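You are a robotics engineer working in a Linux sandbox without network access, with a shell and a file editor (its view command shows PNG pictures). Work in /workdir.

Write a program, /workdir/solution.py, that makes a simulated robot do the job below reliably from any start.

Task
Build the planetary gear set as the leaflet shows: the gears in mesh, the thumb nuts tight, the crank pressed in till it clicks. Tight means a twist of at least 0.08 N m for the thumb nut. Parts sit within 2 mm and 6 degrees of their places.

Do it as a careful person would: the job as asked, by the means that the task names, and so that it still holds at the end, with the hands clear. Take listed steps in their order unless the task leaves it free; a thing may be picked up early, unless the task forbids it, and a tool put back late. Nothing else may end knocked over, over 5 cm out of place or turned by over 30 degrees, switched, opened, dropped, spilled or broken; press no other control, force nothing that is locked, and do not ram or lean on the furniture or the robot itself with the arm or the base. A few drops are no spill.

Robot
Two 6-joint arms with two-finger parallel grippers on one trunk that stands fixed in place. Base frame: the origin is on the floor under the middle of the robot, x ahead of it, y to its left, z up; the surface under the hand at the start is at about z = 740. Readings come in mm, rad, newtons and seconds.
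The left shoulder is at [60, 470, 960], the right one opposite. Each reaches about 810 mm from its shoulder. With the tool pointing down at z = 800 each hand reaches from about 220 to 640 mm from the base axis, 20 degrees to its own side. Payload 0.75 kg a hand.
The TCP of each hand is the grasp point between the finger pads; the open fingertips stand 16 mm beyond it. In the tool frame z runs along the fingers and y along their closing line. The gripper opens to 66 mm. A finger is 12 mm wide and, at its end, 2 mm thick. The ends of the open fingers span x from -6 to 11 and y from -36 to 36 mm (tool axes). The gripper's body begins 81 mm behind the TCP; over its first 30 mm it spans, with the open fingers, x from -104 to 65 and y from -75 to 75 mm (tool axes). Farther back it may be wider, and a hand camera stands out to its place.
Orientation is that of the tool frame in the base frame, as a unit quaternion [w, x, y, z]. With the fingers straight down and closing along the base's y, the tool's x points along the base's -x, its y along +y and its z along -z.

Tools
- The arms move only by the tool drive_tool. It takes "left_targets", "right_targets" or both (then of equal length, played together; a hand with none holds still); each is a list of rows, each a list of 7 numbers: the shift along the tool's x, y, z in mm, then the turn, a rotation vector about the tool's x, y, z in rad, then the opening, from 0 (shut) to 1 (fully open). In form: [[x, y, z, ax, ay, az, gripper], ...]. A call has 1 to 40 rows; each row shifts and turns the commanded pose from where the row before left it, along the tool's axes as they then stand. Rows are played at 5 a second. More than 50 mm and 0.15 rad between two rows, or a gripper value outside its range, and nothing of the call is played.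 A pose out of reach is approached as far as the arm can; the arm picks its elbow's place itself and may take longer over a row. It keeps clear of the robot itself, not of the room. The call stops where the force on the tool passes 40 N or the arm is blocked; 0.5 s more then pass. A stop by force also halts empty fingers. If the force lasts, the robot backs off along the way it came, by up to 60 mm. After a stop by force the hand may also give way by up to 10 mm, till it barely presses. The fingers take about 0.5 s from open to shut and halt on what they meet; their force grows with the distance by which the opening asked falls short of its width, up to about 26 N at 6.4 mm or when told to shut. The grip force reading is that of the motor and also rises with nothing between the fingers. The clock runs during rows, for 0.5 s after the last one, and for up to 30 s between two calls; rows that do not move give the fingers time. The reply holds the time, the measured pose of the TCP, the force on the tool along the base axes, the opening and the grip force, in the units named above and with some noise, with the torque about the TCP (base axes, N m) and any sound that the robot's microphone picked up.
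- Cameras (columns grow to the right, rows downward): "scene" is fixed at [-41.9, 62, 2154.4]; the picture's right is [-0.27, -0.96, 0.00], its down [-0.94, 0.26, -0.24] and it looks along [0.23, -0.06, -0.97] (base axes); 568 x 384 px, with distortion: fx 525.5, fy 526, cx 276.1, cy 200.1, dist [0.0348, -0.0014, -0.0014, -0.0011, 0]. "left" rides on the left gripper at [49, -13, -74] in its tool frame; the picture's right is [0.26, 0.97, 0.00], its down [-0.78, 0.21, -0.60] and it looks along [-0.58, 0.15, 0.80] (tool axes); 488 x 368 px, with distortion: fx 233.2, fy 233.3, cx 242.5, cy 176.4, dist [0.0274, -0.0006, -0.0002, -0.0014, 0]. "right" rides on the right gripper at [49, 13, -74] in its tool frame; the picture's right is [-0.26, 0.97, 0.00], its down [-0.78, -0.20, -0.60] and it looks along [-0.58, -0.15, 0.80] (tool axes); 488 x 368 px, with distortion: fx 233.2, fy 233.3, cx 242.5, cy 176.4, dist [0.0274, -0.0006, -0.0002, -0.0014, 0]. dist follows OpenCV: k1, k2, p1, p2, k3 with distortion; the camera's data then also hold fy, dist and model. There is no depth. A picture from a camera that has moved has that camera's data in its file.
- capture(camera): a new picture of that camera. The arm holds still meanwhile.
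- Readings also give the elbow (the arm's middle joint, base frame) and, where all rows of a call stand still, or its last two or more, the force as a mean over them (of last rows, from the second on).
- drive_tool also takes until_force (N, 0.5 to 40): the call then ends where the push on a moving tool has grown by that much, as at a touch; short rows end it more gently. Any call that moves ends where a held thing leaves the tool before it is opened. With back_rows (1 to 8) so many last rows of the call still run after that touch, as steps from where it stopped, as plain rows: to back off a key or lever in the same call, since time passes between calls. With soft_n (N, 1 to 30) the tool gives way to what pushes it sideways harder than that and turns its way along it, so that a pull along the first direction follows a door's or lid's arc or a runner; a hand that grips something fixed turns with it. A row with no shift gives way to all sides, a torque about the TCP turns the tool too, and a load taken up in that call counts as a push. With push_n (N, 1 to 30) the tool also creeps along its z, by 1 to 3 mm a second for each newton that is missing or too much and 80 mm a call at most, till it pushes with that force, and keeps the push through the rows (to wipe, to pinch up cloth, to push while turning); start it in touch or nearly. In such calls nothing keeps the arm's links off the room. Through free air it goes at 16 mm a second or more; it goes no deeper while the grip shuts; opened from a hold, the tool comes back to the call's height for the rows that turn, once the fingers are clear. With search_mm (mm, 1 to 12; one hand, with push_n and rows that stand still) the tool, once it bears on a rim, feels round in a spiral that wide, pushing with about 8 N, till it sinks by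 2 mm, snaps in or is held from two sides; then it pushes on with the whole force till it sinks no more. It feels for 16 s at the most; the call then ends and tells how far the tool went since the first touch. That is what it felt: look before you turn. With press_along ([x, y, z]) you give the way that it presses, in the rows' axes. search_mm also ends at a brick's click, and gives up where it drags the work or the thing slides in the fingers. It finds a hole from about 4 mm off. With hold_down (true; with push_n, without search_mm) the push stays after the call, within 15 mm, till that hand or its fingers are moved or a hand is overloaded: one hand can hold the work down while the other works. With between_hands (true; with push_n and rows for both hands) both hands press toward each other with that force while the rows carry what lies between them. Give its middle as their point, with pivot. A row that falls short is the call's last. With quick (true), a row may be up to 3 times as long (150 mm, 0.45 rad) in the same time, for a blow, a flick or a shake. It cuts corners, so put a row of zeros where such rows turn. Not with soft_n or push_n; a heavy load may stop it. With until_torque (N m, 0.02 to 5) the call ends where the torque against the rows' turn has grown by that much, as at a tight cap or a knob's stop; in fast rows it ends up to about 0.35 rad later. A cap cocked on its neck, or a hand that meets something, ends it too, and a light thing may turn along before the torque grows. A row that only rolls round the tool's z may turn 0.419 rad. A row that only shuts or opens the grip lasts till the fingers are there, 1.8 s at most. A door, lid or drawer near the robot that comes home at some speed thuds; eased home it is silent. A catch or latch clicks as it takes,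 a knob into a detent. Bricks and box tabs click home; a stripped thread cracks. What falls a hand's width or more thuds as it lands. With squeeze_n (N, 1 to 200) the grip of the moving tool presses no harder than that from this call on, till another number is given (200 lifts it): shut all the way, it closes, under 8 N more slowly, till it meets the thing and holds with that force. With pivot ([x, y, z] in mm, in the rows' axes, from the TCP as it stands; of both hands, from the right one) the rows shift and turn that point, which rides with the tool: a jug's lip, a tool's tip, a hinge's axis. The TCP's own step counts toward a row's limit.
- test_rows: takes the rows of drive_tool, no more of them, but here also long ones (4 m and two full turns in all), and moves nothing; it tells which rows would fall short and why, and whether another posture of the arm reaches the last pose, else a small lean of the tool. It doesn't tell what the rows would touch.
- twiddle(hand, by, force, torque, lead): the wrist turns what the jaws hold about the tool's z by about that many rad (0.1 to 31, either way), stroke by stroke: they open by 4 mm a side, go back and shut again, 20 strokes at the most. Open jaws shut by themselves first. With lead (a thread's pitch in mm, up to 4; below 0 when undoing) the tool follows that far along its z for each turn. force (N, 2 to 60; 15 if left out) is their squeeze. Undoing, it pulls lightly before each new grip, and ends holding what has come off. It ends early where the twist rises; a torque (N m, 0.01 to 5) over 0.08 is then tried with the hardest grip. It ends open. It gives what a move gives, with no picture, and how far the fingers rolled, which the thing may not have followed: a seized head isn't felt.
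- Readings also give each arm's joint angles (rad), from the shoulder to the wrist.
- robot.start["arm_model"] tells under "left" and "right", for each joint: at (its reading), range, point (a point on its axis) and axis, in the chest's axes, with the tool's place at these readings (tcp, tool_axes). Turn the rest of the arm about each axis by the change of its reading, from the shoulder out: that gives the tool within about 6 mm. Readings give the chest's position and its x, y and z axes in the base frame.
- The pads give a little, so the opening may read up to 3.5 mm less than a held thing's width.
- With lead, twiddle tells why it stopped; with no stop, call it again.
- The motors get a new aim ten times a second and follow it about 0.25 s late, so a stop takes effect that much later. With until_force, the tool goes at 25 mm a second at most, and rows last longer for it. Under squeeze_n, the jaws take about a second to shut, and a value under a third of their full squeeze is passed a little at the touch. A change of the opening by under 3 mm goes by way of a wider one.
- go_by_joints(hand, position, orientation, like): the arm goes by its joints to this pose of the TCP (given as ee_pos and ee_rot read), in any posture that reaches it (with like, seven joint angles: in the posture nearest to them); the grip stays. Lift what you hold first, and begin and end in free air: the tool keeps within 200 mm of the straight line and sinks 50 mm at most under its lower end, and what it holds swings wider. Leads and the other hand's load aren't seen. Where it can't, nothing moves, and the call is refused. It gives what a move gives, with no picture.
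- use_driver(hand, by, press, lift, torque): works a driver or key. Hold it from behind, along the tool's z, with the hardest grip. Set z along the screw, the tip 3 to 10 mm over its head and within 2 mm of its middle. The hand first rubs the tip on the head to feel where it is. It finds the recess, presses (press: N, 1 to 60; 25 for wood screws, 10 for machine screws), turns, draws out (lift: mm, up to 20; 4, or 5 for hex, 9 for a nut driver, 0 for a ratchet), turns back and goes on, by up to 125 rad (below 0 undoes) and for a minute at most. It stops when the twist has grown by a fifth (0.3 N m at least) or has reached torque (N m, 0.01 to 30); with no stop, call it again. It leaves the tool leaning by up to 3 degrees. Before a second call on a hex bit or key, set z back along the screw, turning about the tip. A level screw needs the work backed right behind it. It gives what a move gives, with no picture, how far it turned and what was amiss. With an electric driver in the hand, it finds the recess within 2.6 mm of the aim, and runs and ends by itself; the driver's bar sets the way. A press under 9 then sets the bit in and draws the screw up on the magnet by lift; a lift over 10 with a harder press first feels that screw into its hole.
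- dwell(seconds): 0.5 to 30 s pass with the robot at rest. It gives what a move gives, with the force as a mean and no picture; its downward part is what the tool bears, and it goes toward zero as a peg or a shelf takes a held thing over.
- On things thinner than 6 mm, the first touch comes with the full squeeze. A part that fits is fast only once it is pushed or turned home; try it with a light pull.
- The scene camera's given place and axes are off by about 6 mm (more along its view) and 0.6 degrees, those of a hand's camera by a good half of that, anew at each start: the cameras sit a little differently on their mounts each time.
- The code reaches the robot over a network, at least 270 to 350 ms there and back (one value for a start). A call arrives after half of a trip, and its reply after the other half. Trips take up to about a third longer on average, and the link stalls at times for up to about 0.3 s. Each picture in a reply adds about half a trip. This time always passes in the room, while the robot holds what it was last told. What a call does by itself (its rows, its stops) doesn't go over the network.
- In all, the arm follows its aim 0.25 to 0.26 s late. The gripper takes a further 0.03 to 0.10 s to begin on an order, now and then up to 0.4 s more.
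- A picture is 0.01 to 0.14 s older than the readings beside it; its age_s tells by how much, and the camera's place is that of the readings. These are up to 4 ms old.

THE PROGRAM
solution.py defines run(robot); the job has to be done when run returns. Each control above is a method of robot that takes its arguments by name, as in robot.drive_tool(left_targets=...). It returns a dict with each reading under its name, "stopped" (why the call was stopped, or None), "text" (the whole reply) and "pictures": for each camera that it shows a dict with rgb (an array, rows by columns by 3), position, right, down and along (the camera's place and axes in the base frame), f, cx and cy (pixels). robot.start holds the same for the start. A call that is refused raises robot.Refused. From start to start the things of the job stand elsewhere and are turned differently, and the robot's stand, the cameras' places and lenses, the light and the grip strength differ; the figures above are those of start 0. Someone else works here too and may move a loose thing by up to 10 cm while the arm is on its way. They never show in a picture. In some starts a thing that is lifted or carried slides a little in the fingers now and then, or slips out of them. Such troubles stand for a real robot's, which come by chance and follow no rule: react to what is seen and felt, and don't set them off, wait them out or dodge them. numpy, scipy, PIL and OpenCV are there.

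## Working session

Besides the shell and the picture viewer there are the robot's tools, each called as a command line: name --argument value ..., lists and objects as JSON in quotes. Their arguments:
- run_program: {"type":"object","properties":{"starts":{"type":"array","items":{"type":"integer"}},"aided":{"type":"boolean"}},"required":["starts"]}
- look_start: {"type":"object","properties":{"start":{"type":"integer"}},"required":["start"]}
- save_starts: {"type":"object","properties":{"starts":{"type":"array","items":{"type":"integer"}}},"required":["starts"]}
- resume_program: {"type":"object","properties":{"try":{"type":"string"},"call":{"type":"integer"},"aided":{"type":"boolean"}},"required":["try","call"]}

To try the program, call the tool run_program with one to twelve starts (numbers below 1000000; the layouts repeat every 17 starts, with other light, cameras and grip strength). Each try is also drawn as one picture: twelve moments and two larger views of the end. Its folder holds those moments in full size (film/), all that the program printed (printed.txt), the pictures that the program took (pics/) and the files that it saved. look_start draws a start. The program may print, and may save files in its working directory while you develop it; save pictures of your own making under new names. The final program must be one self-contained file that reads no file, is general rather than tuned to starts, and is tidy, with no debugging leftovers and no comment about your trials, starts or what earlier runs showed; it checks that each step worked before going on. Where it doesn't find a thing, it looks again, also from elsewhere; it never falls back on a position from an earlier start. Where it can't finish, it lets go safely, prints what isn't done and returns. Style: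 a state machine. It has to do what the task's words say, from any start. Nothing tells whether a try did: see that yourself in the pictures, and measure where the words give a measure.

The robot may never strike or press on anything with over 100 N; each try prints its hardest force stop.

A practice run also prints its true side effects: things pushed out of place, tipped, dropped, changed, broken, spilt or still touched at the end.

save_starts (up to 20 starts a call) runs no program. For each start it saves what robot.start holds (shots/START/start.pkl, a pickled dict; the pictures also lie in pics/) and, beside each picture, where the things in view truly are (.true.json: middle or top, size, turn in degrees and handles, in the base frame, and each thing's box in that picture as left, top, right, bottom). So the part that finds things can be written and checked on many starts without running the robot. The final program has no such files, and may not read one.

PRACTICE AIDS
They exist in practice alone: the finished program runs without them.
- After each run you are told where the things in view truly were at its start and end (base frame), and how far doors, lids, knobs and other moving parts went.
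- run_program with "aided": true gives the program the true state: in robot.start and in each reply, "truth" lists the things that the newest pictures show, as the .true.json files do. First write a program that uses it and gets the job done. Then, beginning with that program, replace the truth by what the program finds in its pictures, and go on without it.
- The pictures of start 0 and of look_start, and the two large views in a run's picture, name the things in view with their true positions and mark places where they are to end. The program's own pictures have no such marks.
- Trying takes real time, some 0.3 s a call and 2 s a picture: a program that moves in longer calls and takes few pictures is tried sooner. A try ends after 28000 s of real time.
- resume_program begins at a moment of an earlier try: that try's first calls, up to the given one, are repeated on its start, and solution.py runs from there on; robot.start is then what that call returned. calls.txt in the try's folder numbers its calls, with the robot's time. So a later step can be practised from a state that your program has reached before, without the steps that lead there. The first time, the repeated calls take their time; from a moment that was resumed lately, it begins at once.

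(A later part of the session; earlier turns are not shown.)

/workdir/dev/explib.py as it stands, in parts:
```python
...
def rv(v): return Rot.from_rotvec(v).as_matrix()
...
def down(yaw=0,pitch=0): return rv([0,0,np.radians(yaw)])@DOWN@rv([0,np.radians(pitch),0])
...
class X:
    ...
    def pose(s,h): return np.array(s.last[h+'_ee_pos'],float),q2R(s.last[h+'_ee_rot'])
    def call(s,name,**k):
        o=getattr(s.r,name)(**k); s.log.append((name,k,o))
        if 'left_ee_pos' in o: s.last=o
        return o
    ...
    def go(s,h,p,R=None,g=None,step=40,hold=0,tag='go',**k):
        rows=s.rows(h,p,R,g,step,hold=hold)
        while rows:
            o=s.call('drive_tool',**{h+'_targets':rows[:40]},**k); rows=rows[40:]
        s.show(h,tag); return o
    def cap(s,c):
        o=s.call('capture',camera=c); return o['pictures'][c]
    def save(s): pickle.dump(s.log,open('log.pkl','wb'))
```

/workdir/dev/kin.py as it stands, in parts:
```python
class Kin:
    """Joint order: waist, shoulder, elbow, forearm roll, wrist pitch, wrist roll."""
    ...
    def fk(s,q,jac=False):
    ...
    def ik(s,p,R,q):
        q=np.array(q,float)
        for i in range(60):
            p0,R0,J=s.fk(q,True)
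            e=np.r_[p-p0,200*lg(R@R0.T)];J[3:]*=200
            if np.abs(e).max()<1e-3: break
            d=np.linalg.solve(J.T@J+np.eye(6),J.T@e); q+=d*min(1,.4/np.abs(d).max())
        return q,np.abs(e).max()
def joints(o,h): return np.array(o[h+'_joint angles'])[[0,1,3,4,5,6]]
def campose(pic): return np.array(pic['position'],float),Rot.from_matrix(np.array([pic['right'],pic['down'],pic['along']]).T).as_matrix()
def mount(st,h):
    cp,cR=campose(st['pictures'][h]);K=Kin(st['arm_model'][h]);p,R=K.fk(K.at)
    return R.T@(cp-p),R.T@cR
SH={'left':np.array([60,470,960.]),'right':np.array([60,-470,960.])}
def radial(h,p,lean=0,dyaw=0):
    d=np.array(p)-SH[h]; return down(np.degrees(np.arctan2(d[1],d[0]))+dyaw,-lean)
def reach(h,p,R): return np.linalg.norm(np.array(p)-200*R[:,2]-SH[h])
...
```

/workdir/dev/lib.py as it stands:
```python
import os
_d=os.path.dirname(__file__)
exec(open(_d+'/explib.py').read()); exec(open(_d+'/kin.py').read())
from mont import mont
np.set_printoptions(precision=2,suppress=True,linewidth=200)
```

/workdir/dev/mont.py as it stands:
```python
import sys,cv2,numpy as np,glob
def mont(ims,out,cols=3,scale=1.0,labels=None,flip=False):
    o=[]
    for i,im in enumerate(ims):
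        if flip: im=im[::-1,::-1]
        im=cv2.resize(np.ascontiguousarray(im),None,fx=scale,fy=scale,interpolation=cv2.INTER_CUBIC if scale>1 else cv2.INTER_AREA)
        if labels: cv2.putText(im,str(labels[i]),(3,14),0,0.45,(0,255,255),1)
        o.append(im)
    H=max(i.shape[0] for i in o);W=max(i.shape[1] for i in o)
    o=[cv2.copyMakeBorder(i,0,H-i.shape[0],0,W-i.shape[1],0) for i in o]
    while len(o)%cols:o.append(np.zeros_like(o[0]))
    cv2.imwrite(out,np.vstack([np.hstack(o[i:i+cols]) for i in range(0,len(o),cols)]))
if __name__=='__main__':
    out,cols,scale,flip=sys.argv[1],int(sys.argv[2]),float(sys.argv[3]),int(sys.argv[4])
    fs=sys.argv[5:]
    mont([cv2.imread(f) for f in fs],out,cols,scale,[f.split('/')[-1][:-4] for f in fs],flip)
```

```bash
cd /workdir; P=$(ls -d runs/* | tail -1); echo $P; cat $P/printed.txt | cut -c1-150 | sed -n '1,60p'; ls $P/pics/*.png | tr '\n' ' '
```

```text
runs/004_start0
1 go t 2.3 right [ 299.5 -399.4 1050.2] err [-0.5  0.6  0.2] [ 0.9  0.5 -0.2] F [4.7, 2.2, 2.4] T [-0.07, 0.07, -0.08] gap 66.0 0.0 None []
2 0 t 5.0 left [566.  171.5 807.1] err [-8.7 -0.3 -1.3] [0.1 0.8 0.2] F [-9.9, 6.1, 2.7] T [-0.02, 0.16, 0.18] gap 66.0 0.1 None []
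4 0 t 7.0 left [612.7 170.7 877.7] err [-4.  -1.1 -3.5] [0.2 0.6 0.1] F [-13.7, 8.2, 0.2] T [0.01, -0.09, 0.08] gap 66.0 0.0 None []
6 -30 t 9.3 left [658.7 167.9 953.3] err [-0.3 -1.9 -1.2] [ 0.3  0.3 -0.6] F [-4.2, 1.9, 0.6] T [0.19, 0.07, -0.07] gap 66.0 0.1 None []
8 -10 t 11.7 left [573.4  68.1 805.5] err [-1.3 -1.  -3. ] [ 0.1  0.7 -0.4] F [-13.9, 12.0, 2.2] T [-0.15, -0.06, -0.07] gap 66.0 0.1 None []
10 -30 t 13.5 left [614.7  69.4 861.3] err [ -2.3   1.6 -20.4] [ 1.8  1.6 -0.5] F [-1.0, 0.2, -4.7] T [0.06, -0.05, -0.1] gap 66.0 0.0 None []
12 -60 t 15.8 left [657.1  66.7 930.3] err [ -2.6   0.2 -25.5] [ 1.5  2.5 -0.4] F [3.1, -1.5, -3.5] T [0.18, 0.07, -0.1] gap 66.0 0.1 None []
14 go t 19.7 left [ 301.7  393.2 1049.6] err [ 1.7 -6.3 -0.4] [-0.8 -0.2 -0.1] F [6.0, -2.3, 2.1] T [-0.09, -0.08, 0.09] gap 66.0 0.1 None []
15 0 t 22.9 right [ 572.5 -138.   808.6] err [-1.6 -2.8  0.4] [ 0.5  0.8 -0.6] F [-10.5, -8.4, 1.1] T [0.13, 0.0, -0.05] gap 66.0 0.0 None []
17 10 t 24.9 right [ 613.3 -133.2  880.2] err [-2.8  1.3 -0.8] [ 0.2  0.7 -0.2] F [-14.0, -9.6, -1.1] T [0.0, -0.07, -0.05] gap 66.0 0.0 None []
19 40 t 27.0 right [ 654.7 -132.7  931.1] err [ -3.8  -0.4 -23.4] [-1.2  2.4  0.6] F [0.6, 0.1, -4.6] T [-0.08, -0.04, 0.09] gap 66.0 0.0 None []
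21 20 t 29.4 right [572.1 -28.3 808. ] err [-2.1  2.4 -0.4] [0.1 0.9 0.1] F [-14.3, -12.9, 1.8] T [0.01, -0.03, 0.05] gap 66.0 0.2 None []
23 50 t 31.5 right [614.1 -26.6 863.5] err [ -2.7   2.2 -18.7] [-1.1  1.6  0.4] F [16.0, 12.7, -3.7] T [-0.16, 0.05, 0.08] gap 66.0 0.1 None []
25 80 t 33.7 right [656.7 -25.4 928.9] err [ -3.1   2.3 -27.7] [-1.5  2.5  0.8] F [1.7, 0.6, -4.7] T [-0.21, 0.05, 0.1] gap 66.0 0.1 None []
27 go t 37.8 right [ 303.5 -396.4 1046.3] err [ 3.5  3.1 -3.7] [ 1.1 -0.1 -0.1] F [5.3, 2.4, 2.8] T [0.06, -0.06, -0.1] gap 66.0 0.0 None []
28 go t 40.7 left [431.7  71.  899.3] err [ 1.7  1.  -0.7] [0.4 0.1 0.6] F [-10.6, 11.1, -1.7] T [-0.06, 0.01, 0.11] gap 66.0 0.0 None []
30 go t 42.4 left [448.1  55.1 850. ] err [-1.9  0.1  0. ] [ 0.5  0.2 -0.3] F [-12.2, 12.6, 0.1] T [0.14, 0.06, 0.05] gap 66.0 0.1 None []
32 go t 45.3 left [449.6  54.1 849.6] err [-0.4 -0.9 -0.4] [ 0.4  0.2 -0.7] F [-12.4, 13.2, -0.1] T [-0.02, -0.15, -0.11] gap 66.0 0.0 None []
34 go t 48.3 left [450.5  53.4 849.7] err [ 0.5 -1.6 -0.3] [ 0.3 -0.  -0.5] F [-0.8, 1.1, 0.6] T [-0.13, -0.06, -0.06] gap 66.0 0.1 None []
36 go t 54.3 left [450.9  54.  847.5] err [ 0.9 -1.  -2.5] [ 0.3 -0.   0.3] F [0.9, -1.0, -0.8] T [-0.04, -0.13, 0.07] gap 66.0 0.0 None []
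38 go t 57.4 left [452.9  58.5 850.2] err [ 2.9  3.5 -9.8] [ 1.1  0.9 -0. ] F [8.5, -8.3, -3.2] T [0.1, 0.04, -0.03] gap 66.0 0.1 None []
40 go t 59.1 left [412.4 101.5 824.8] err [ 2.4  1.5 -5.2] [ 0.9  0.6 -0.3] F [6.6, -5.7, -4.3] T [0.05, 0.06, -0.03] gap 66.0 0.0 None []
42 go t 61.0 left [414.8  98.8 815.8] err [ 4.8 -1.2  5.8] [-0.2 -0.5  0.1] F [2.7, -0.8, 2.6] T [-0.02, 0.02, -0.02] gap 66.0 0.1 None []
44 go t 63.1 left [416.3 100.4 876.4] err [-3.7  0.4 -3.6] [ 0.3  0.1 -0.7] F [-4.9, 5.1, -1.0] T [-0.05, 0.03, -0.06] gap 66.0 0.1 None []
45 go t 64.1 left [417.9 100.8 878.1] err [-3.6  0.8 -1.9] [ 0.5 -0.  -0.7] F [-6.1, 5.4, -0.4] T [-0.08, -0.03, 0.0] gap 66.0 0.0 None []
46 go t 65.2 left [420.  101.2 880. ] err [-3.   1.2  0. ] [ 0.4  0.  -0.3] F [-7.5, 6.3, -0.1] T [-0.07, -0.1, 0.03] gap 66.0 0.1 None []
47 go t 66.3 left [421.7 100.8 881.3] err [-2.8  0.8  1.3] [ 0.3  0.2 -0.1] F [-8.1, 6.4, -0.1] T [-0.08, -0.1, 0.05] gap 66.0 0.1 None []
48 go t 67.3 left [423.  100.3 880.7] err [-3.   0.3  0.7] [ 0.3  0.2 -0.1] F [-7.6, 6.6, -0.1] T [-0.05, -0.11, 0.08] gap 66.0 0.1 None []
49 go t 68.3 left [424.3 101.4 880.3] err [-3.2  1.4  0.3] [ 0.3  0.2 -0.1] F [-6.9, 6.7, 0.1] T [-0.03, -0.06, 0.07] gap 66.0 0.1 None []
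50 go t 69.3 left [425.9 101.  879. ] err [-3.1  1.  -1. ] [0.3 0.3 0. ] F [-8.2, 6.9, -0.6] T [-0.08, -0.08, 0.08] gap 66.0 0.2 None []
51 go t 70.4 left [427.9 101.4 879.1] err [-2.6  1.4 -0.9] [0.3 0.3 0. ] F [-7.7, 6.9, 0.2] T [-0.04, -0.09, 0.07] gap 66.0 0.0 None []
52 go t 71.4 left [429.  100.7 879.6] err [-3.   0.7 -0.4] [ 0.4  0.2 -0.1] F [-7.8, 6.0, -1.0] T [-0.13, -0.02, 0.06] gap 66.0 0.0 None []
53 go t 72.4 left [430.6  99.8 879.8] err [-2.9 -0.2 -0.2] [ 0.4  0.2 -0.1] F [-7.2, 5.5, -0.1] T [-0.1, 0.02, 0.09] gap 66.0 0.1 None []
54 go t 73.5 left [432.9 100.4 880.3] err [-2.1  0.4  0.3] [ 0.4  0.2 -0. ] F [-7.6, 6.3, 0.3] T [-0.07, -0.05, 0.08] gap 66.0 0.0 None []
55 go t 74.5 left [433.1 100.4 880.3] err [-0.4  0.4  0.3] [ 0.4  0.2 -0. ] F [-5.8, 4.6, 1.1] T [-0.04, 0.05, 0.02] gap 66.0 0.1 None []
56 go t 75.5 left [433.3 100.2 880.4] err [1.3 0.2 0.4] [ 0.4  0.1 -0.1] F [-0.8, 0.1, 1.4] T [0.08, 0.16, 0.01] gap 66.0 0.1 None []
57 go t 76.6 left [433.4 100.3 880. ] err [2.9 0.3 0. ] [ 0.3 -0.  -0.1] F [5.1, -3.6, 1.2] T [0.1, 0.14, -0.04] gap 66.0 0.0 None []
58 go t 77.6 left [433.2 100.8 879.2] err [ 4.2  0.8 -0.8] [ 0.4 -0.   0.1] F [4.4, -3.8, 0.1] T [0.08, 0.12, -0.04] gap 66.0 0.2 None []
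59 go t 78.7 left [432.  101.2 877.9] err [ 4.5  1.2 -2.1] [0.5 0.1 0.1] F [5.9, -4.5, 1.1] T [0.11, 0.12, -0.06] gap 66.0 0.1 None []
60 go t 79.7 left [429.  102.2 875. ] err [ 3.   2.2 -5. ] [0.9 0.4 0.1] F [8.4, -6.7, -0.2] T [0.08, 0.08, -0.09] gap 66.0 0.1 None []
61 go t 80.7 left [428.  103.2 873. ] err [ 3.5  3.2 -7. ] [0.9 0.5 0.1] F [7.5, -6.7, -1.6] T [0.06, 0.13, -0.06] gap 66.0 0.0 None []
62 go t 81.8 left [425.4 101.9 872.4] err [ 2.4  1.9 -7.6] [1.  0.6 0. ] F [6.9, -7.2, -2.8] T [0.06, 0.11, -0.06] gap 66.0 0.1 None []
63 go t 82.8 left [423.8 101.5 872.5] err [ 2.3  1.5 -7.5] [ 0.9  0.6 -0. ] F [8.2, -7.6, -2.6] T [0.08, 0.08, -0.03] gap 66.0 0.0 None []
64 go t 83.9 left [422.8 102.2 872.6] err [ 2.8  2.2 -7.4] [1.  0.6 0. ] F [9.2, -7.7, -2.1] T [0.06, 0.13, -0.08] gap 66.0 0.1 None []
65 go t 84.9 left [421.1 101.8 872.8] err [ 2.6  1.8 -7.2] [1.  0.6 0. ] F [8.3, -7.6, -1.7] T [0.06, 0.13, -0.06] gap 66.0 0.0 None []
66 go t 85.9 left [419.5 101.5 871.9] err [ 2.5  1.5 -8.1] [1.  0.6 0. ] F [9.0, -8.1, -1.9] T [0.09, 0.14, -0.07] gap 66.0 0.2 None []
67 go t 87.0 left [418.1 101.2 873.3] err [ 2.6  1.2 -6.7] [0.9 0.5 0.1] F [8.2, -7.6, -2.6] T [0.04, 0.08, -0.03] gap 66.0 0.0 None []
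68 go t 88.0 left [417.  102.1 873.4] err [ 3.   2.1 -6.6] [0.9 0.5 0.1] F [8.7, -6.9, -1.8] T [0.1, 0.11, -0.1] gap 66.0 0.1 None []
69 go t 89.0 left [415.7 102.  873.1] err [ 3.2  2.  -6.9] [0.9 0.5 0.1] F [8.9, -7.1, -3.3] T [0.07, 0.15, -0.05] gap 66.0 0.1 None []
70 go t 90.1 left [413.6 101.8 873. ] err [ 2.6  1.8 -7. ] [0.9 0.5 0.1] F [8.3, -6.8, -2.5] T [0.09, 0.12, -0.05] gap 66.0 0.0 None []
71 go t 91.1 left [413.4 101.9 873.1] err [ 0.9  1.9 -6.9] [0.9 0.5 0.1] F [3.9, -3.2, -1.7] T [0.0, 0.03, -0.01] gap 66.0 0.1 None []
72 go t 92.2 left [413.3 101.8 873.2] err [-0.7  1.8 -6.8] [0.9 0.5 0.1] F [0.4, 0.0, -3.1] T [-0.12, -0.09, 0.01] gap 66.0 0.0 None []
73 go t 93.2 left [413.  102.2 873.1] err [-2.5  2.2 -6.9] [1.  0.6 0. ] F [-4.2, 3.8, -3.1] T [-0.06, -0.11, 0.09] gap 66.0 0.0 None []
74 go t 94.2 left [414.2 100.9 875.1] err [-2.8  0.9 -4.9] [ 0.9  0.4 -0. ] F [-4.9, 4.6, -1.8] T [-0.05, -0.1, 0.06] gap 66.0 0.0 None []
75 go t 95.3 left [415.5 101.4 876. ] err [-3.   1.4 -4. ] [ 0.7  0.3 -0.1] F [-5.6, 5.3, -2.1] T [-0.07, -0.14, 0.07] gap 66.0 0.1 None []
76 go t 96.3 left [416.5 100.3 877.8] err [-3.5  0.3 -2.2] [ 0.6  0.2 -0.2] F [-7.2, 6.0, -0.2] T [-0.08, -0.06, 0.05] gap 66.0 0.1 None []
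77 go t 97.4 left [417.5 101.  877.7] err [-2.5 -0.5 -2.3] [ 0.6  0.2 -0.2] F [-2.8, 1.4, 0.1] T [0.09, 0.04, 0.06] gap 66.0 0.0 None []
78 go t 98.4 left [418.6 101.7 878. ] err [-1.4 -1.3 -2. ] [ 0.5  0.1 -0.2] F [1.6, -2.6, 0.2] T [0.16, 0.06, 0.05] gap 66.0 0.0 None []
79 go t 99.4 left [419.4 102.2 878. ] err [-0.6 -2.3 -2. ] [ 0.5  0.1 -0.2] F [3.3, -5.0, 0.9] T [0.13, 0.11, 0.06] gap 66.0 0.1 None []
80 go t 100.4 left [419.4 103.3 876.9] err [-0.6 -2.7 -3.1] [ 0.5  0.1 -0.2] F [4.4, -6.5, -0.6] T [0.1, 0.08, 0.06] gap 66.0 0.0 None []
runs/004_start0/pics/000_left.png runs/004_start0/pics/000_right.png runs/004_start0/pics/000_scene.png runs/004_start0/pics/004_left.png runs/004_start0/pics/006_left.png runs/004_start0/pics/008_left.png runs/004_start0/pics/011_left.png runs/004_start0/pics/013_left.png runs/004_start0/pics/015_left.png runs/004_start0/pics/019_right.png runs/004_start0/pics/022_right.png runs/004_start0/pics/024_right.png runs/004_start0/pics/026_right.png runs/004_start0/pics/029_right.png runs/004_start0/pics/031_right.png runs/004_start0/pics/035_left.png runs/004_start0/pics/037_left.png runs/004_start0/pics/040_left.png runs/004_start0/pics/042_left.png runs/004_start0/pics/045_left.png runs/004_start0/pics/047_left.png runs/004_start0/pics/049_left.png runs/004_start0/pics/052_left.png 
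```

```bash
cd /workdir && cat > /tmp/a.py <<'EOF'
import sys; sys.path.insert(0,'dev')
from lib import *
L=pickle.load(open('runs/004_start0/log.pkl','rb'))
pics=[list(o['pictures'].values())[0] for n,k,o in L if n=='capture']
n=np.array([-.866,0,.5]);u=np.array([.5,0,.866])
out={}
i=0
for y in (172,70,-135,-32):
    for v in (48,132,216):
        pic=pics[i];i+=1
        t=np.array([605,y,740])+u*v
        g=np.linspace(-65,65,440)
        P=t+g[None,:,None]*np.array([0,-1,0])+g[:,None,None]*(-u)
        c,C=campose(pic);Q=(P-c)@C
        mx=(Q[...,0]/Q[...,2]*pic['f']+pic['cx']).astype('f4');my=(Q[...,1]/Q[...,2]*pic['f']+pic['cy']).astype('f4')
        out[(y,v)]=cv2.remap(pic['rgb'][...,::-1],mx,my,cv2.INTER_CUBIC)
mont([out[(y,v)] for v in (216,132,48) for y in (172,70,-32,-135)],'v/a.png',4)
mont([p['rgb'][...,::-1] for p in pics[12:]],'v/b.png',3,1.25,flip=True)
EOF
python3 /tmp/a.py
```

```text
(no output)
```

View /workdir/v/a.png

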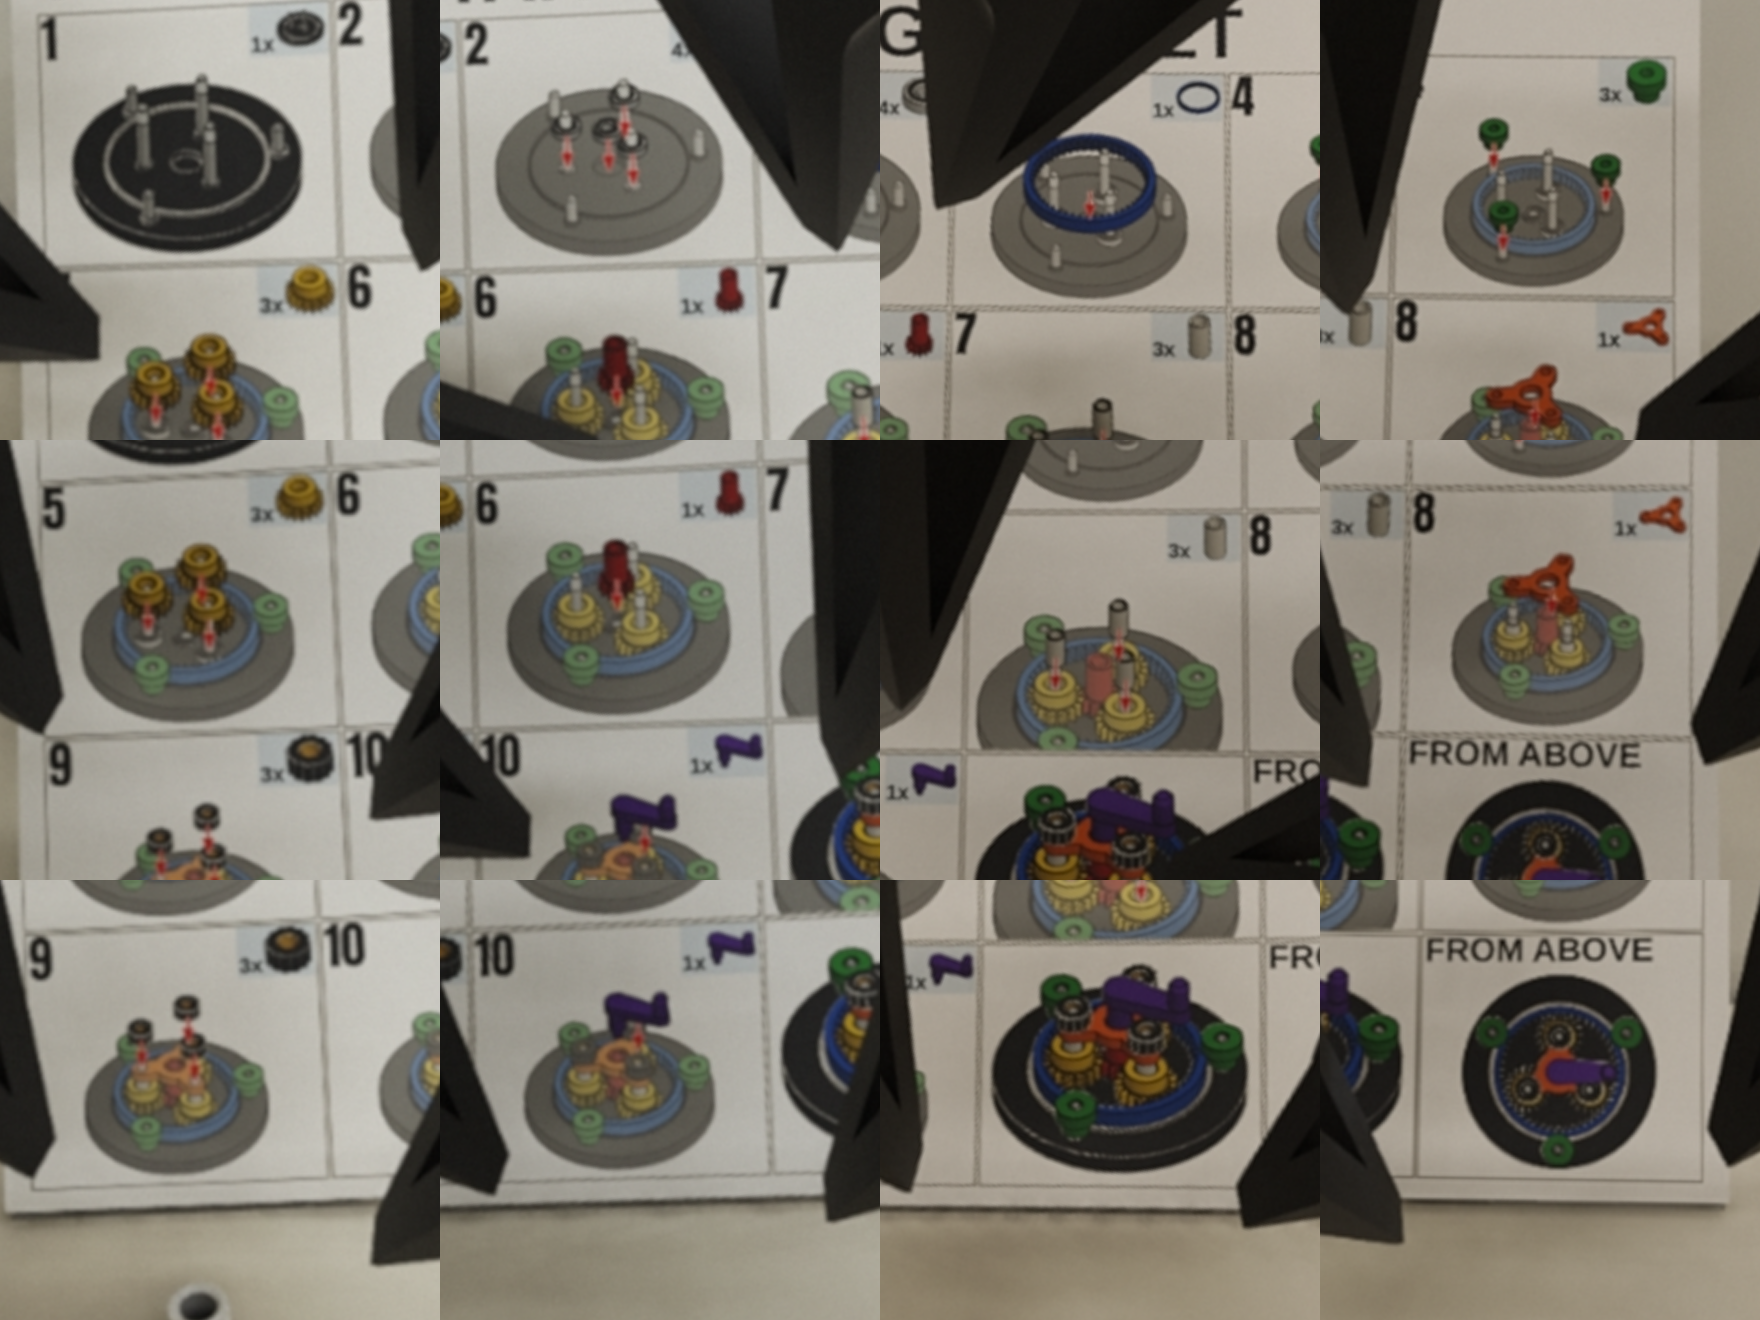

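View /workdir/v/b.png

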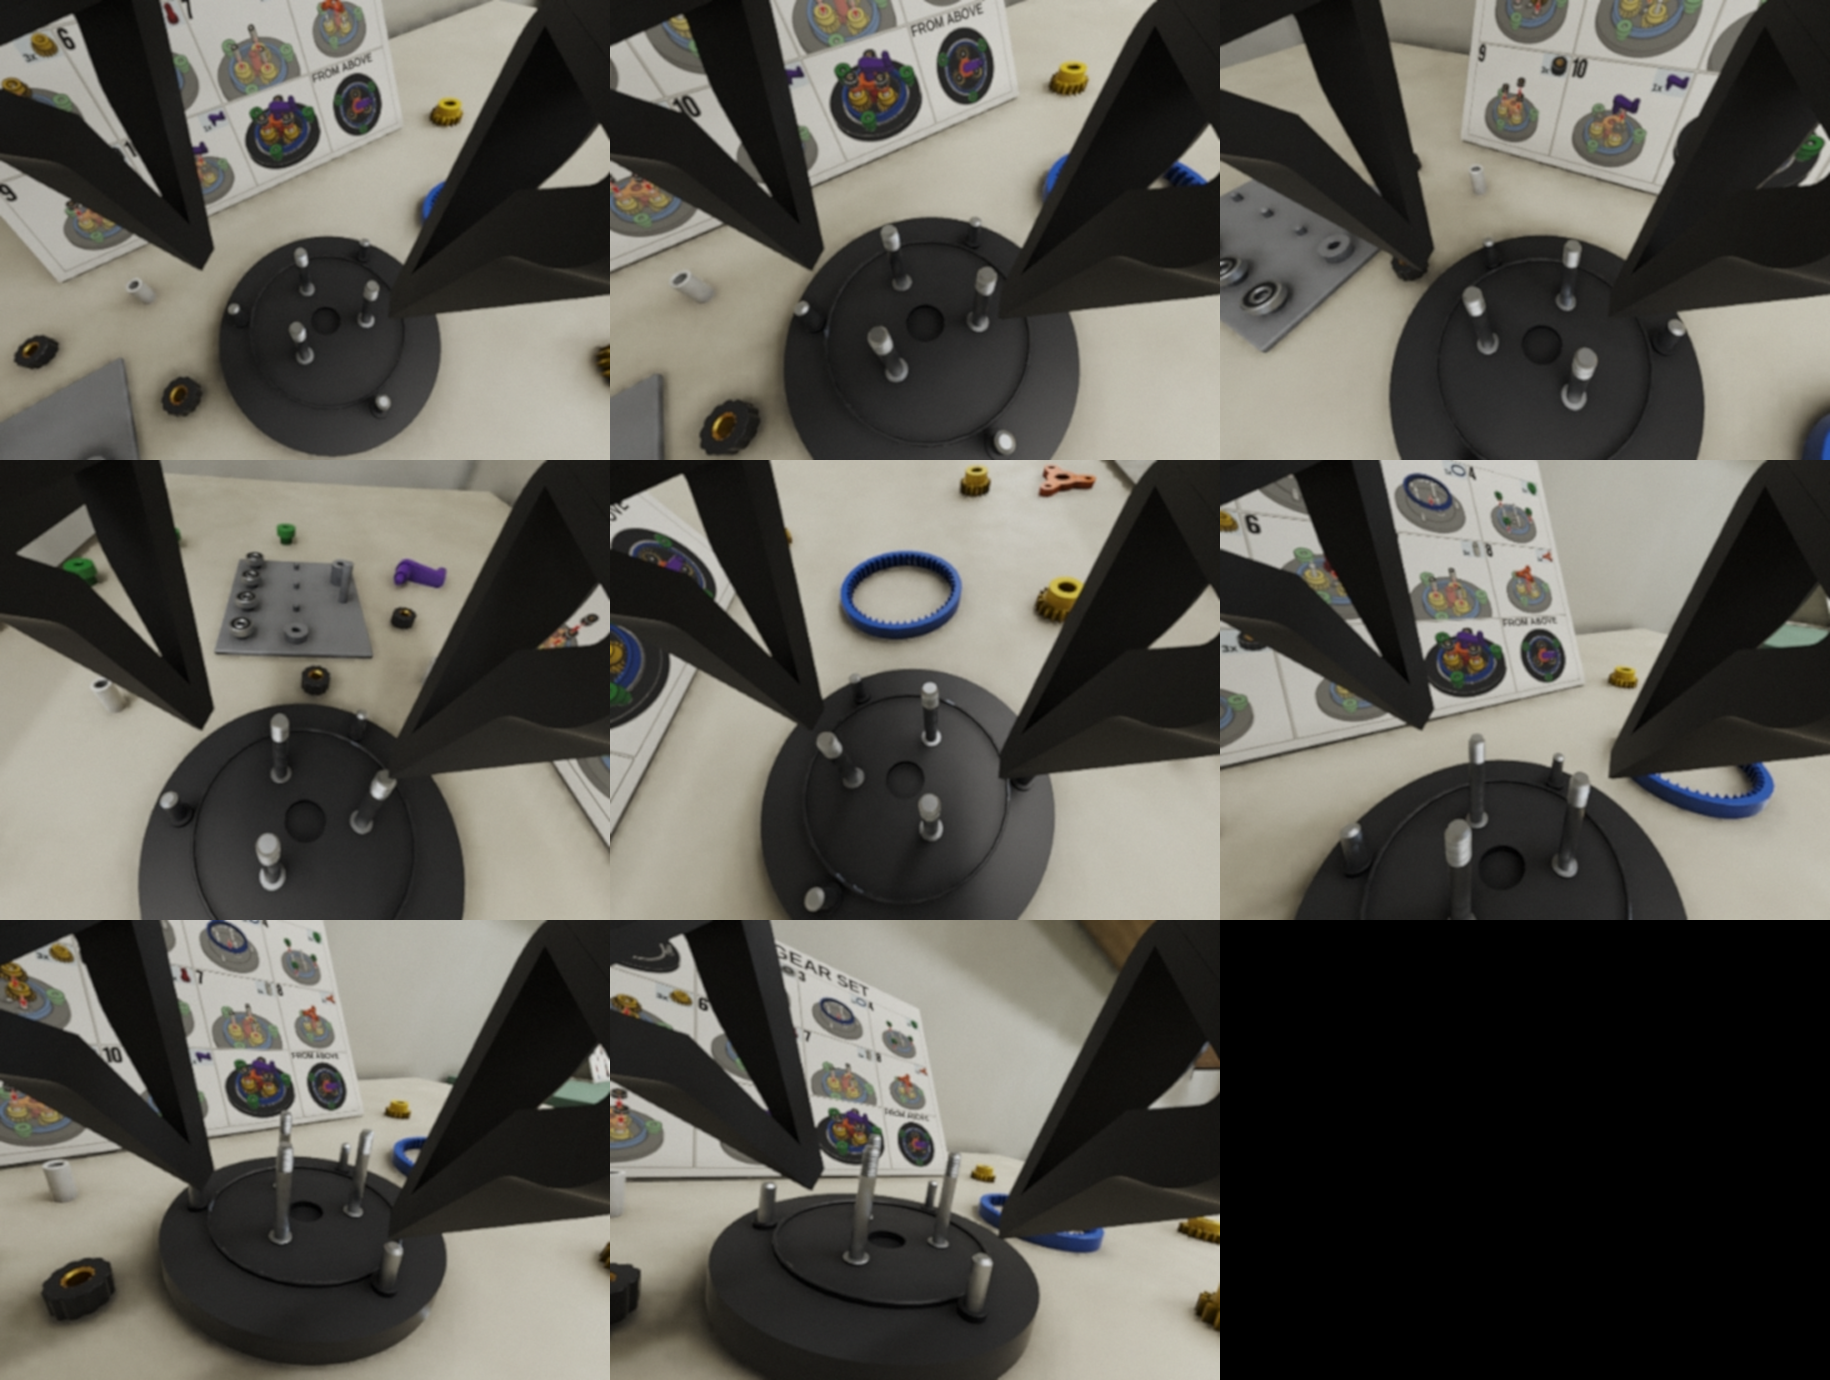

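```bash
cd /workdir
cat > /tmp/ba.py <<'EOF'
import sys; sys.path.insert(0,'dev')
from lib import *
from scipy.optimize import least_squares
L=pickle.load(open('runs/004_start0/log.pkl','rb'))
pics=[list(o['pictures'].values())[0] for n,k,o in L if n=='capture'][12:]
def proj(pic,P,pose=None):
    c,C=pose or campose(pic);Q=(np.atleast_2d(P)-c)@C;x=Q[:,0]/Q[:,2];y=Q[:,1]/Q[:,2];k1,k2,p1,p2,_=pic['dist'];r=x*x+y*y;s=1+k1*r+k2*r*r
    return np.c_[(x*s+2*p1*x*y+p2*(r+2*x*x))*pic['f']+pic['cx'],(y*s+p1*(r+2*y*y)+2*p2*x*y)*pic['fy']+pic['cy']]
# montage coords: tips, feet, pin tops, pocket
obs={0:dict(t=[(301,254),(372,288),(297,328)],f=[(307,288),(366,318),(305,355)],p=[(234,309),(366,243),(383,404)],c=[(325,320)]),
1:dict(t=[(889,232),(986,275),(879,336)],f=[(902,282),(978,320),(896,370)],p=[(802,308),(976,222),(1005,441)],c=[(924,323)]),
2:dict(t=[(1572,247),(1471,295),(1585,359)],f=[(1567,301),(1488,343),(1574,397)],p=[(1488,244),(1676,327)],c=[(1541,344)]),
3:dict(t=[(280,721),(387,778),(267,845)],f=[(281,773),(361,821),(272,875)],p=[(168,799),(361,715)],c=[(304,821)]),
4:dict(t=[(930,689),(825,740),(928,804)],f=[(931,736),(852,776),(931,828)],p=[(855,680),(813,899)],c=[(905,779)]),
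5:dict(t=[(1477,738),(1580,778),(1458,828)],f=[(1478,819),(1565,866)],p=[(1352,828),(1558,756)],c=[(1501,867)]),
6:dict(t=[(286,1112),(367,1132),(286,1148)],f=[(353,1210),(280,1237)],p=[(394,1246),(345,1143)],c=[(306,1212)]),
7:dict(t=[(954,1154)],f=[(938,1241),(856,1257)],p=[(769,1185),(982,1260),(933,1182)],c=[(886,1239)])}
def model(g):
    rs,zt,zf,rp,zp,zc,off=g;a=np.radians(-2+np.arange(3)*120)
    ring=lambda r,z,a:np.c_[459+r*np.cos(a),47+r*np.sin(a),np.full(len(a),740+z)]
    return dict(t=ring(rs,zt,a),f=ring(rs,zf,a),p=ring(rp,zp,a+np.radians(off)),c=ring(0,zc,a[:1]))
g0=np.array([30,71,20,66,38,19,60.])
M=model(g0);ob=[]
for i,d in obs.items():
    for k,l in d.items():
        uv=proj(pics[i],M[k])
        for u,v in l:
            w=np.array([487-((u-610*(i%3)+.5)/1.25-.5),367-((v-460*(i//3)+.5)/1.25-.5)])
            j=np.linalg.norm(uv-w,axis=1).argmin();ob.append((i,k,j,w))
def poses(x): return [(campose(p)[0]+x[6*i:6*i+3],rv(x[6*i+3:6*i+6]/57.3)@campose(p)[1]) for i,p in enumerate(pics)]
def res(x):
    M=model(x[-7:]);P=poses(x)
    return np.r_[np.concatenate([proj(pics[i],M[k][j],P[i])[0]-w for i,k,j,w in ob]),(x[-7]-30)*100]
r=least_squares(res,np.r_[np.zeros(48),g0],loss='soft_l1')
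print(r.x[:48].reshape(8,6),r.x[-7:],np.abs(r.fun).mean(),np.abs(r.fun).max())
pickle.dump(poses(r.x),open('/tmp/poses4.pkl','wb'))
EOF
python3 /tmp/ba.py
cat > /tmp/a.py <<'EOF'
import sys; sys.path.insert(0,'dev')
from lib import *
L=pickle.load(open('runs/004_start0/log.pkl','rb'))
h='left';K=Kin(L[0][2]['arm_model'][h])
p,R=K.fk(K.at);Q=[];QC=[]
for i,(n,k,o) in enumerate(L):
    if n=='drive_tool' and h+'_targets' in k:
        for r in k[h+'_targets']: p=p+R@r[:3];R=R@rv(r[3:6])
        q=joints(o,h);qc,e=K.ik(p,R,q)
        if i>=44:Q.append(q);QC.append(qc)
        else: print(q,(q-qc)*1000)
Q=np.array(Q)*1000;QC=np.array(QC)*1000
im=np.full((900,1000,3),255,np.uint8)
for j in range(6):
    m=QC[:,j].mean();s=70/np.abs(QC[:,j]-m).max()
    for A,c in((QC[:,j]-m,(255,0,0)),(Q[:,j]-m,(0,0,255))):
        cv2.polylines(im,[np.c_[np.arange(len(A))*10+10,75+150*j-A*s].astype(np.int32)],False,c)
    cv2.putText(im,'%.0f'%(70/s),(0,150*j+15),0,.5,(0,0,0))
cv2.imwrite('v/a.png',im)
print(np.percentile(Q-QC,[5,20,50,80,95],axis=0))
EOF
python3 /tmp/a.py
```

```text
[[ -5.07 -10.53   7.78   3.69  -2.78   2.  ]
 [ -7.71  -8.44   7.18   3.28  -3.4    1.39]
 [ -2.96 -12.74   3.69   4.    -3.37   1.44]
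 [  0.62  -9.19   3.95   3.72  -3.66   1.47]
 [ -8.96  -3.98   9.91   3.29  -3.57   1.73]
 [-10.72  -9.38   4.72   1.71  -2.44   0.08]
 [ -7.48  -9.41   7.66   2.31  -1.12  -1.75]
 [-23.6   -6.55 -33.91 -15.59  -9.78   1.71]] [30.   79.01 27.35 65.31 48.1  25.47 60.14] 2.1399170250759774 58.721979957514066
[ 0.61  0.79  1.25 -0.31  0.8   0.54] [  9.02 -15.43  30.77   4.1    0.88   9.12]
[ 0.56  0.86  0.87 -0.24  1.08  0.38] [ 4.29 -1.52 10.06  1.58  0.97  4.23]
[0.44 0.87 0.64 0.1  1.09 0.51] [  3.23  17.43 -32.6    1.27  24.29  -5.65]
[ 0.72  1.03  0.79 -0.22  0.95  0.67] [  0.76   8.33  -9.36   9.99   7.94 -11.27]
[ 0.63  1.02  0.65 -0.02  0.96  0.73] [  2.47  44.08 -31.09  -3.71  29.58 -11.3 ]
[0.55 0.96 0.65 0.24 0.75 0.93] [  1.35  39.42 -13.75   2.26  26.7   -2.52]
[ 0.3  -0.35  1.97  0.01  1.52  0.29] [ 12.81   6.4   -3.53  11.42 -11.15   9.48]
[ 0.82  0.76  0.94 -0.    1.45  0.01] [ -1.73   8.61 -12.23  -3.27  11.49   7.3 ]
[ 0.82  0.91  0.81 -0.    1.42  0.  ] [ 4.17  3.39 -4.78 -3.27 11.26  0.31]
[ 0.82  0.92  0.8  -0.    1.43  1.04] [  3.26  10.53 -19.06  -2.94  16.8   -9.69]
[ 0.82  0.92  0.8  -0.    1.43  2.09] [  3.26  13.85 -22.67  -3.91  14.86  -6.89]
[ 0.82  0.92  0.8  -0.01  1.42 -1.04] [  3.08  13.56 -17.11  -4.59   6.78   7.31]
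[ 0.81  0.58  1.52  0.01  0.54 -0.02] [ -9.96  23.74 -13.68   7.21  15.41 -17.07]
[ 0.81  0.47  1.83  0.01  0.34 -0.02] [ -6.81  18.13 -17.21   9.51  18.55 -21.47]
[ 0.81  0.49  2.02 -0.01 -0.16  0.  ] [ -6.94  -6.41 -12.22 -12.7   10.89   4.65]
[[ -5.9   -5.96 -15.83  -9.07   2.62  -3.87]
 [ -4.19  -2.77 -13.58  -9.04   4.96  -1.69]
 [  4.37   7.19  -5.21  -7.03   8.79   5.11]
 [  6.38  19.69   4.53  -4.3   10.91   7.12]
 [  7.23  21.89   9.51  -1.99  12.77   9.12]]
```

View /workdir/v/a.png

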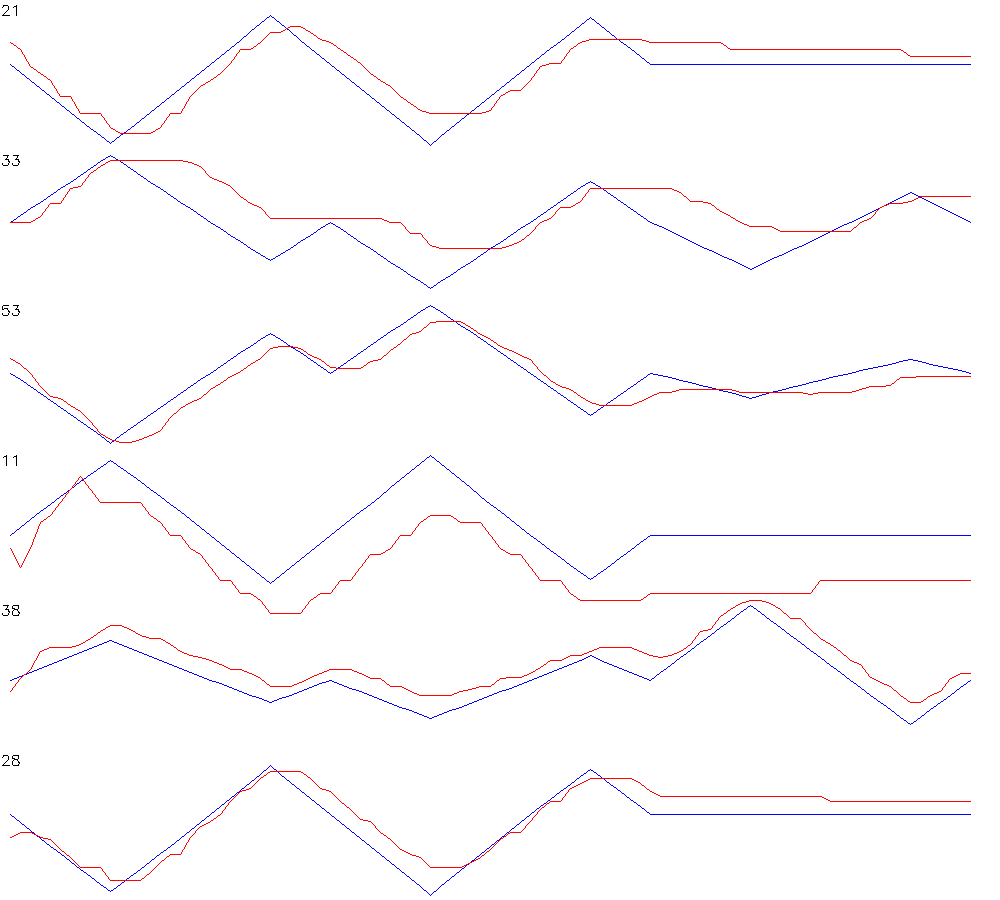

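```bash
cd /workdir && cat > /tmp/a.py <<'EOF'
import sys; sys.path.insert(0,'dev')
from lib import *
L=pickle.load(open('runs/004_start0/log.pkl','rb'))
pics=[list(o['pictures'].values())[0] for n,k,o in L if n=='capture'][12:]
g=lambda i:(255*(pics[i]['rgb'][::-1,::-1,::-1]/255.)**.7).astype('u1')
mont([g(1)[160:368,130:390],g(7)[160:368,110:370],g(4)[160:368,110:370],g(5)[160:368,90:350]],'v/a.png',2,3)
EOF
python3 /tmp/a.py
```

```text
(no output)
```

View /workdir/v/a.png

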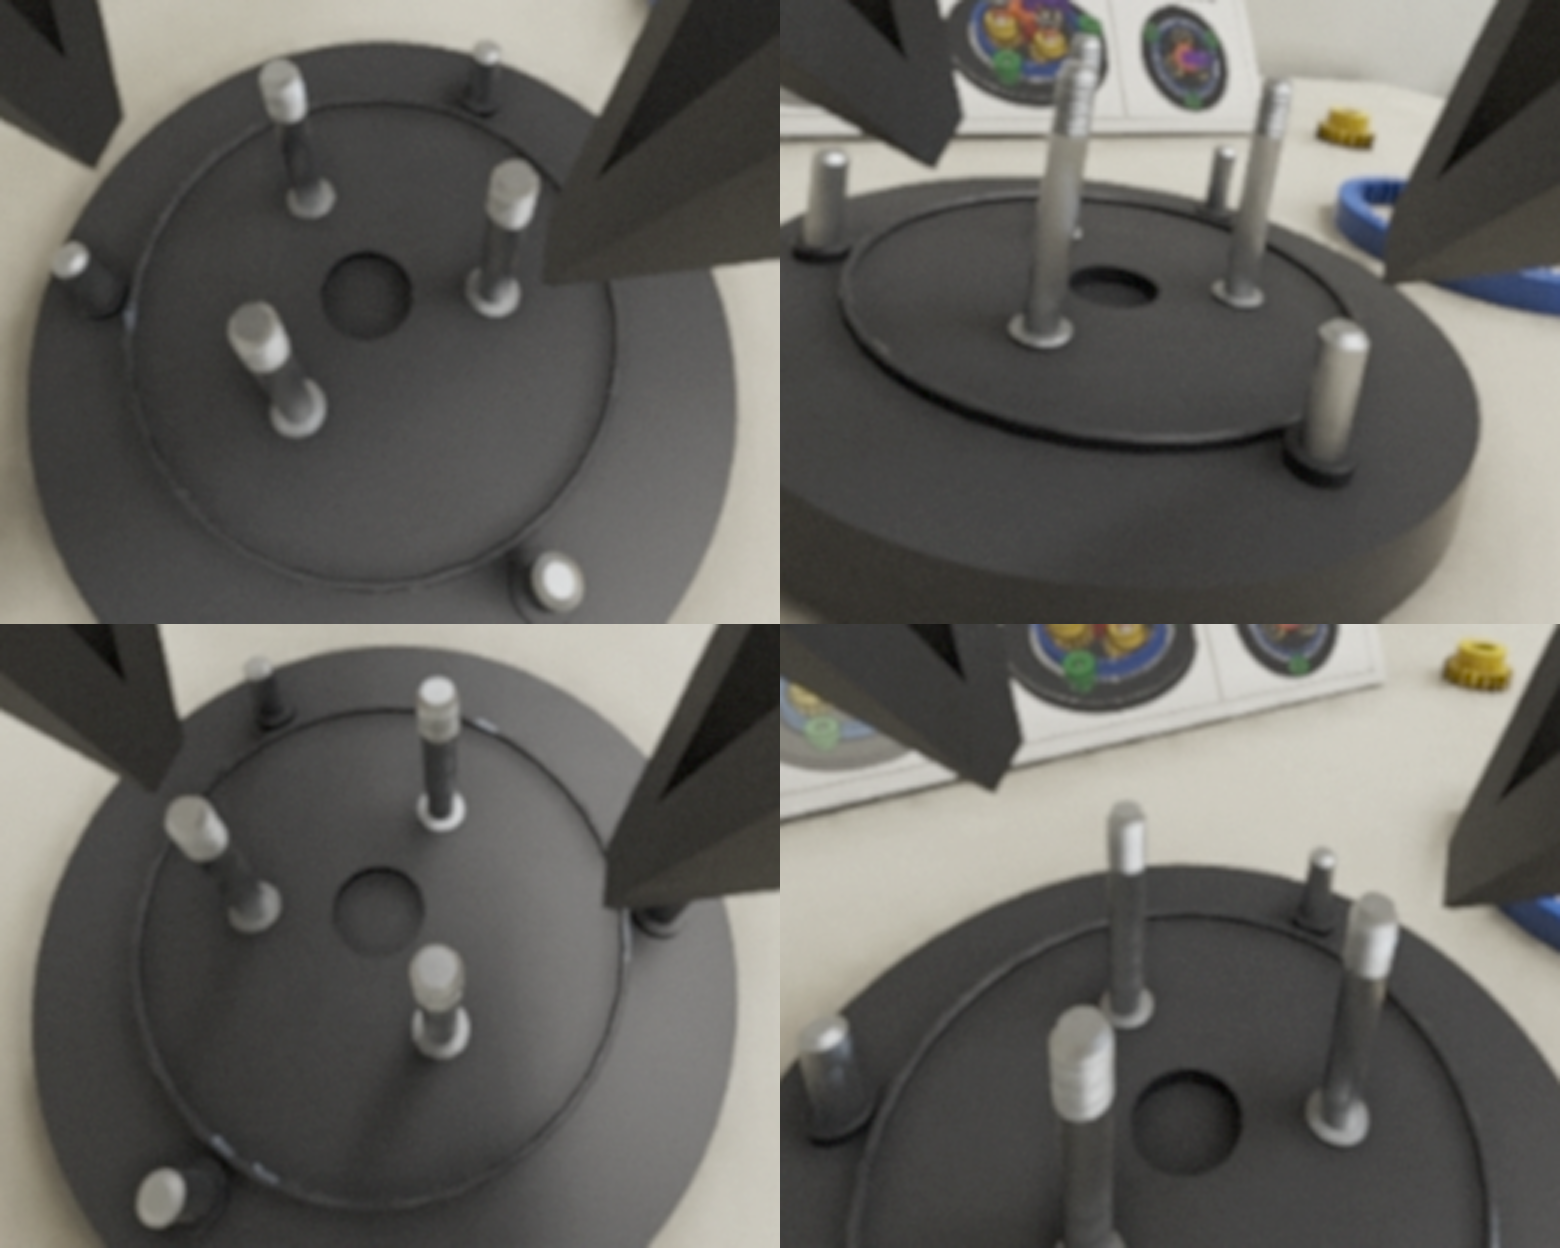

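```bash
cd /workdir && python3 - <<'EOF'
s=open('dev/explib.py').read()
s=s.replace("o=getattr(s.r,name)(**k); s.log","t0=time.time(); o=getattr(s.r,name)(**k); o['wall']=(t0,time.time()); s.log")
open('dev/explib.py','w').write(s)
EOF
cat > dev/e3.py <<'EOF'
def fit(h,p,R,lim=585):
    p=np.array(p,float)
    while reach(h,p,R)>lim:
        d=p-SH[h];d[2]=0;p-=3*d/np.linalg.norm(d)
    return p
def run(robot):
    x=X(robot); x.show=lambda *a:None
    try:
        B=np.array([t for t in robot.start['truth'] if 'base' in t['name']][0]['centre']);B[2]=0
        for h in SH:
            x.go(h,[260,SH[h][1],1000],down(0,10),g=0,hold=2); x.cap(h)
        x.cap('scene')
        for h in SH:
            s=np.sign(SH[h][1])
            for p,yaw in (([400,s*400,1000],-10),([270,s*200,1000],-40),([470,s*220,980],-30)):
                x.go(h,p,down(s*yaw,15),g=1); x.cap(h)
            e=B-SH[h];e[2]=0;e/=np.linalg.norm(e);t=np.cross([0,0,1],e)
            for (a,b,z),lean,dy,side in (((-30,0,910),0,0,0),((0,0,870),0,80,0),((0,0,870),0,-80,0),((0,0,870),20,0,20),((0,0,870),20,0,-20),((0,30,860),15,0,0),((0,0,860),15,0,0),((0,-30,860),15,0,0),((0,0,860),15,0,0),((-20,0,860),35,0,0),((-10,0,850),25,30,0),((-10,0,850),25,-30,0)):
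                p=B+a*e+b*t+[0,0,z];R=rv(e*np.radians(side))@radial(h,p,lean,dy)
                x.go(h,fit(h,p,R),R); x.cap(h)
            x.go(h,[330,s*420,950],down(0,15),g=.33,hold=2); x.cap(h)
    finally: x.save()
    for n in('drive_tool','capture'): print(n,sum(o['wall'][1]-o['wall'][0] for m,k,o in x.log if m==n),sum(m==n for m,k,o in x.log))
    print(x.log[1][2]['wall'][0],x.log[-1][2]['wall'][1])
EOF
cat dev/explib.py dev/kin.py dev/e3.py > solution.py
```

```text
(no output)
```

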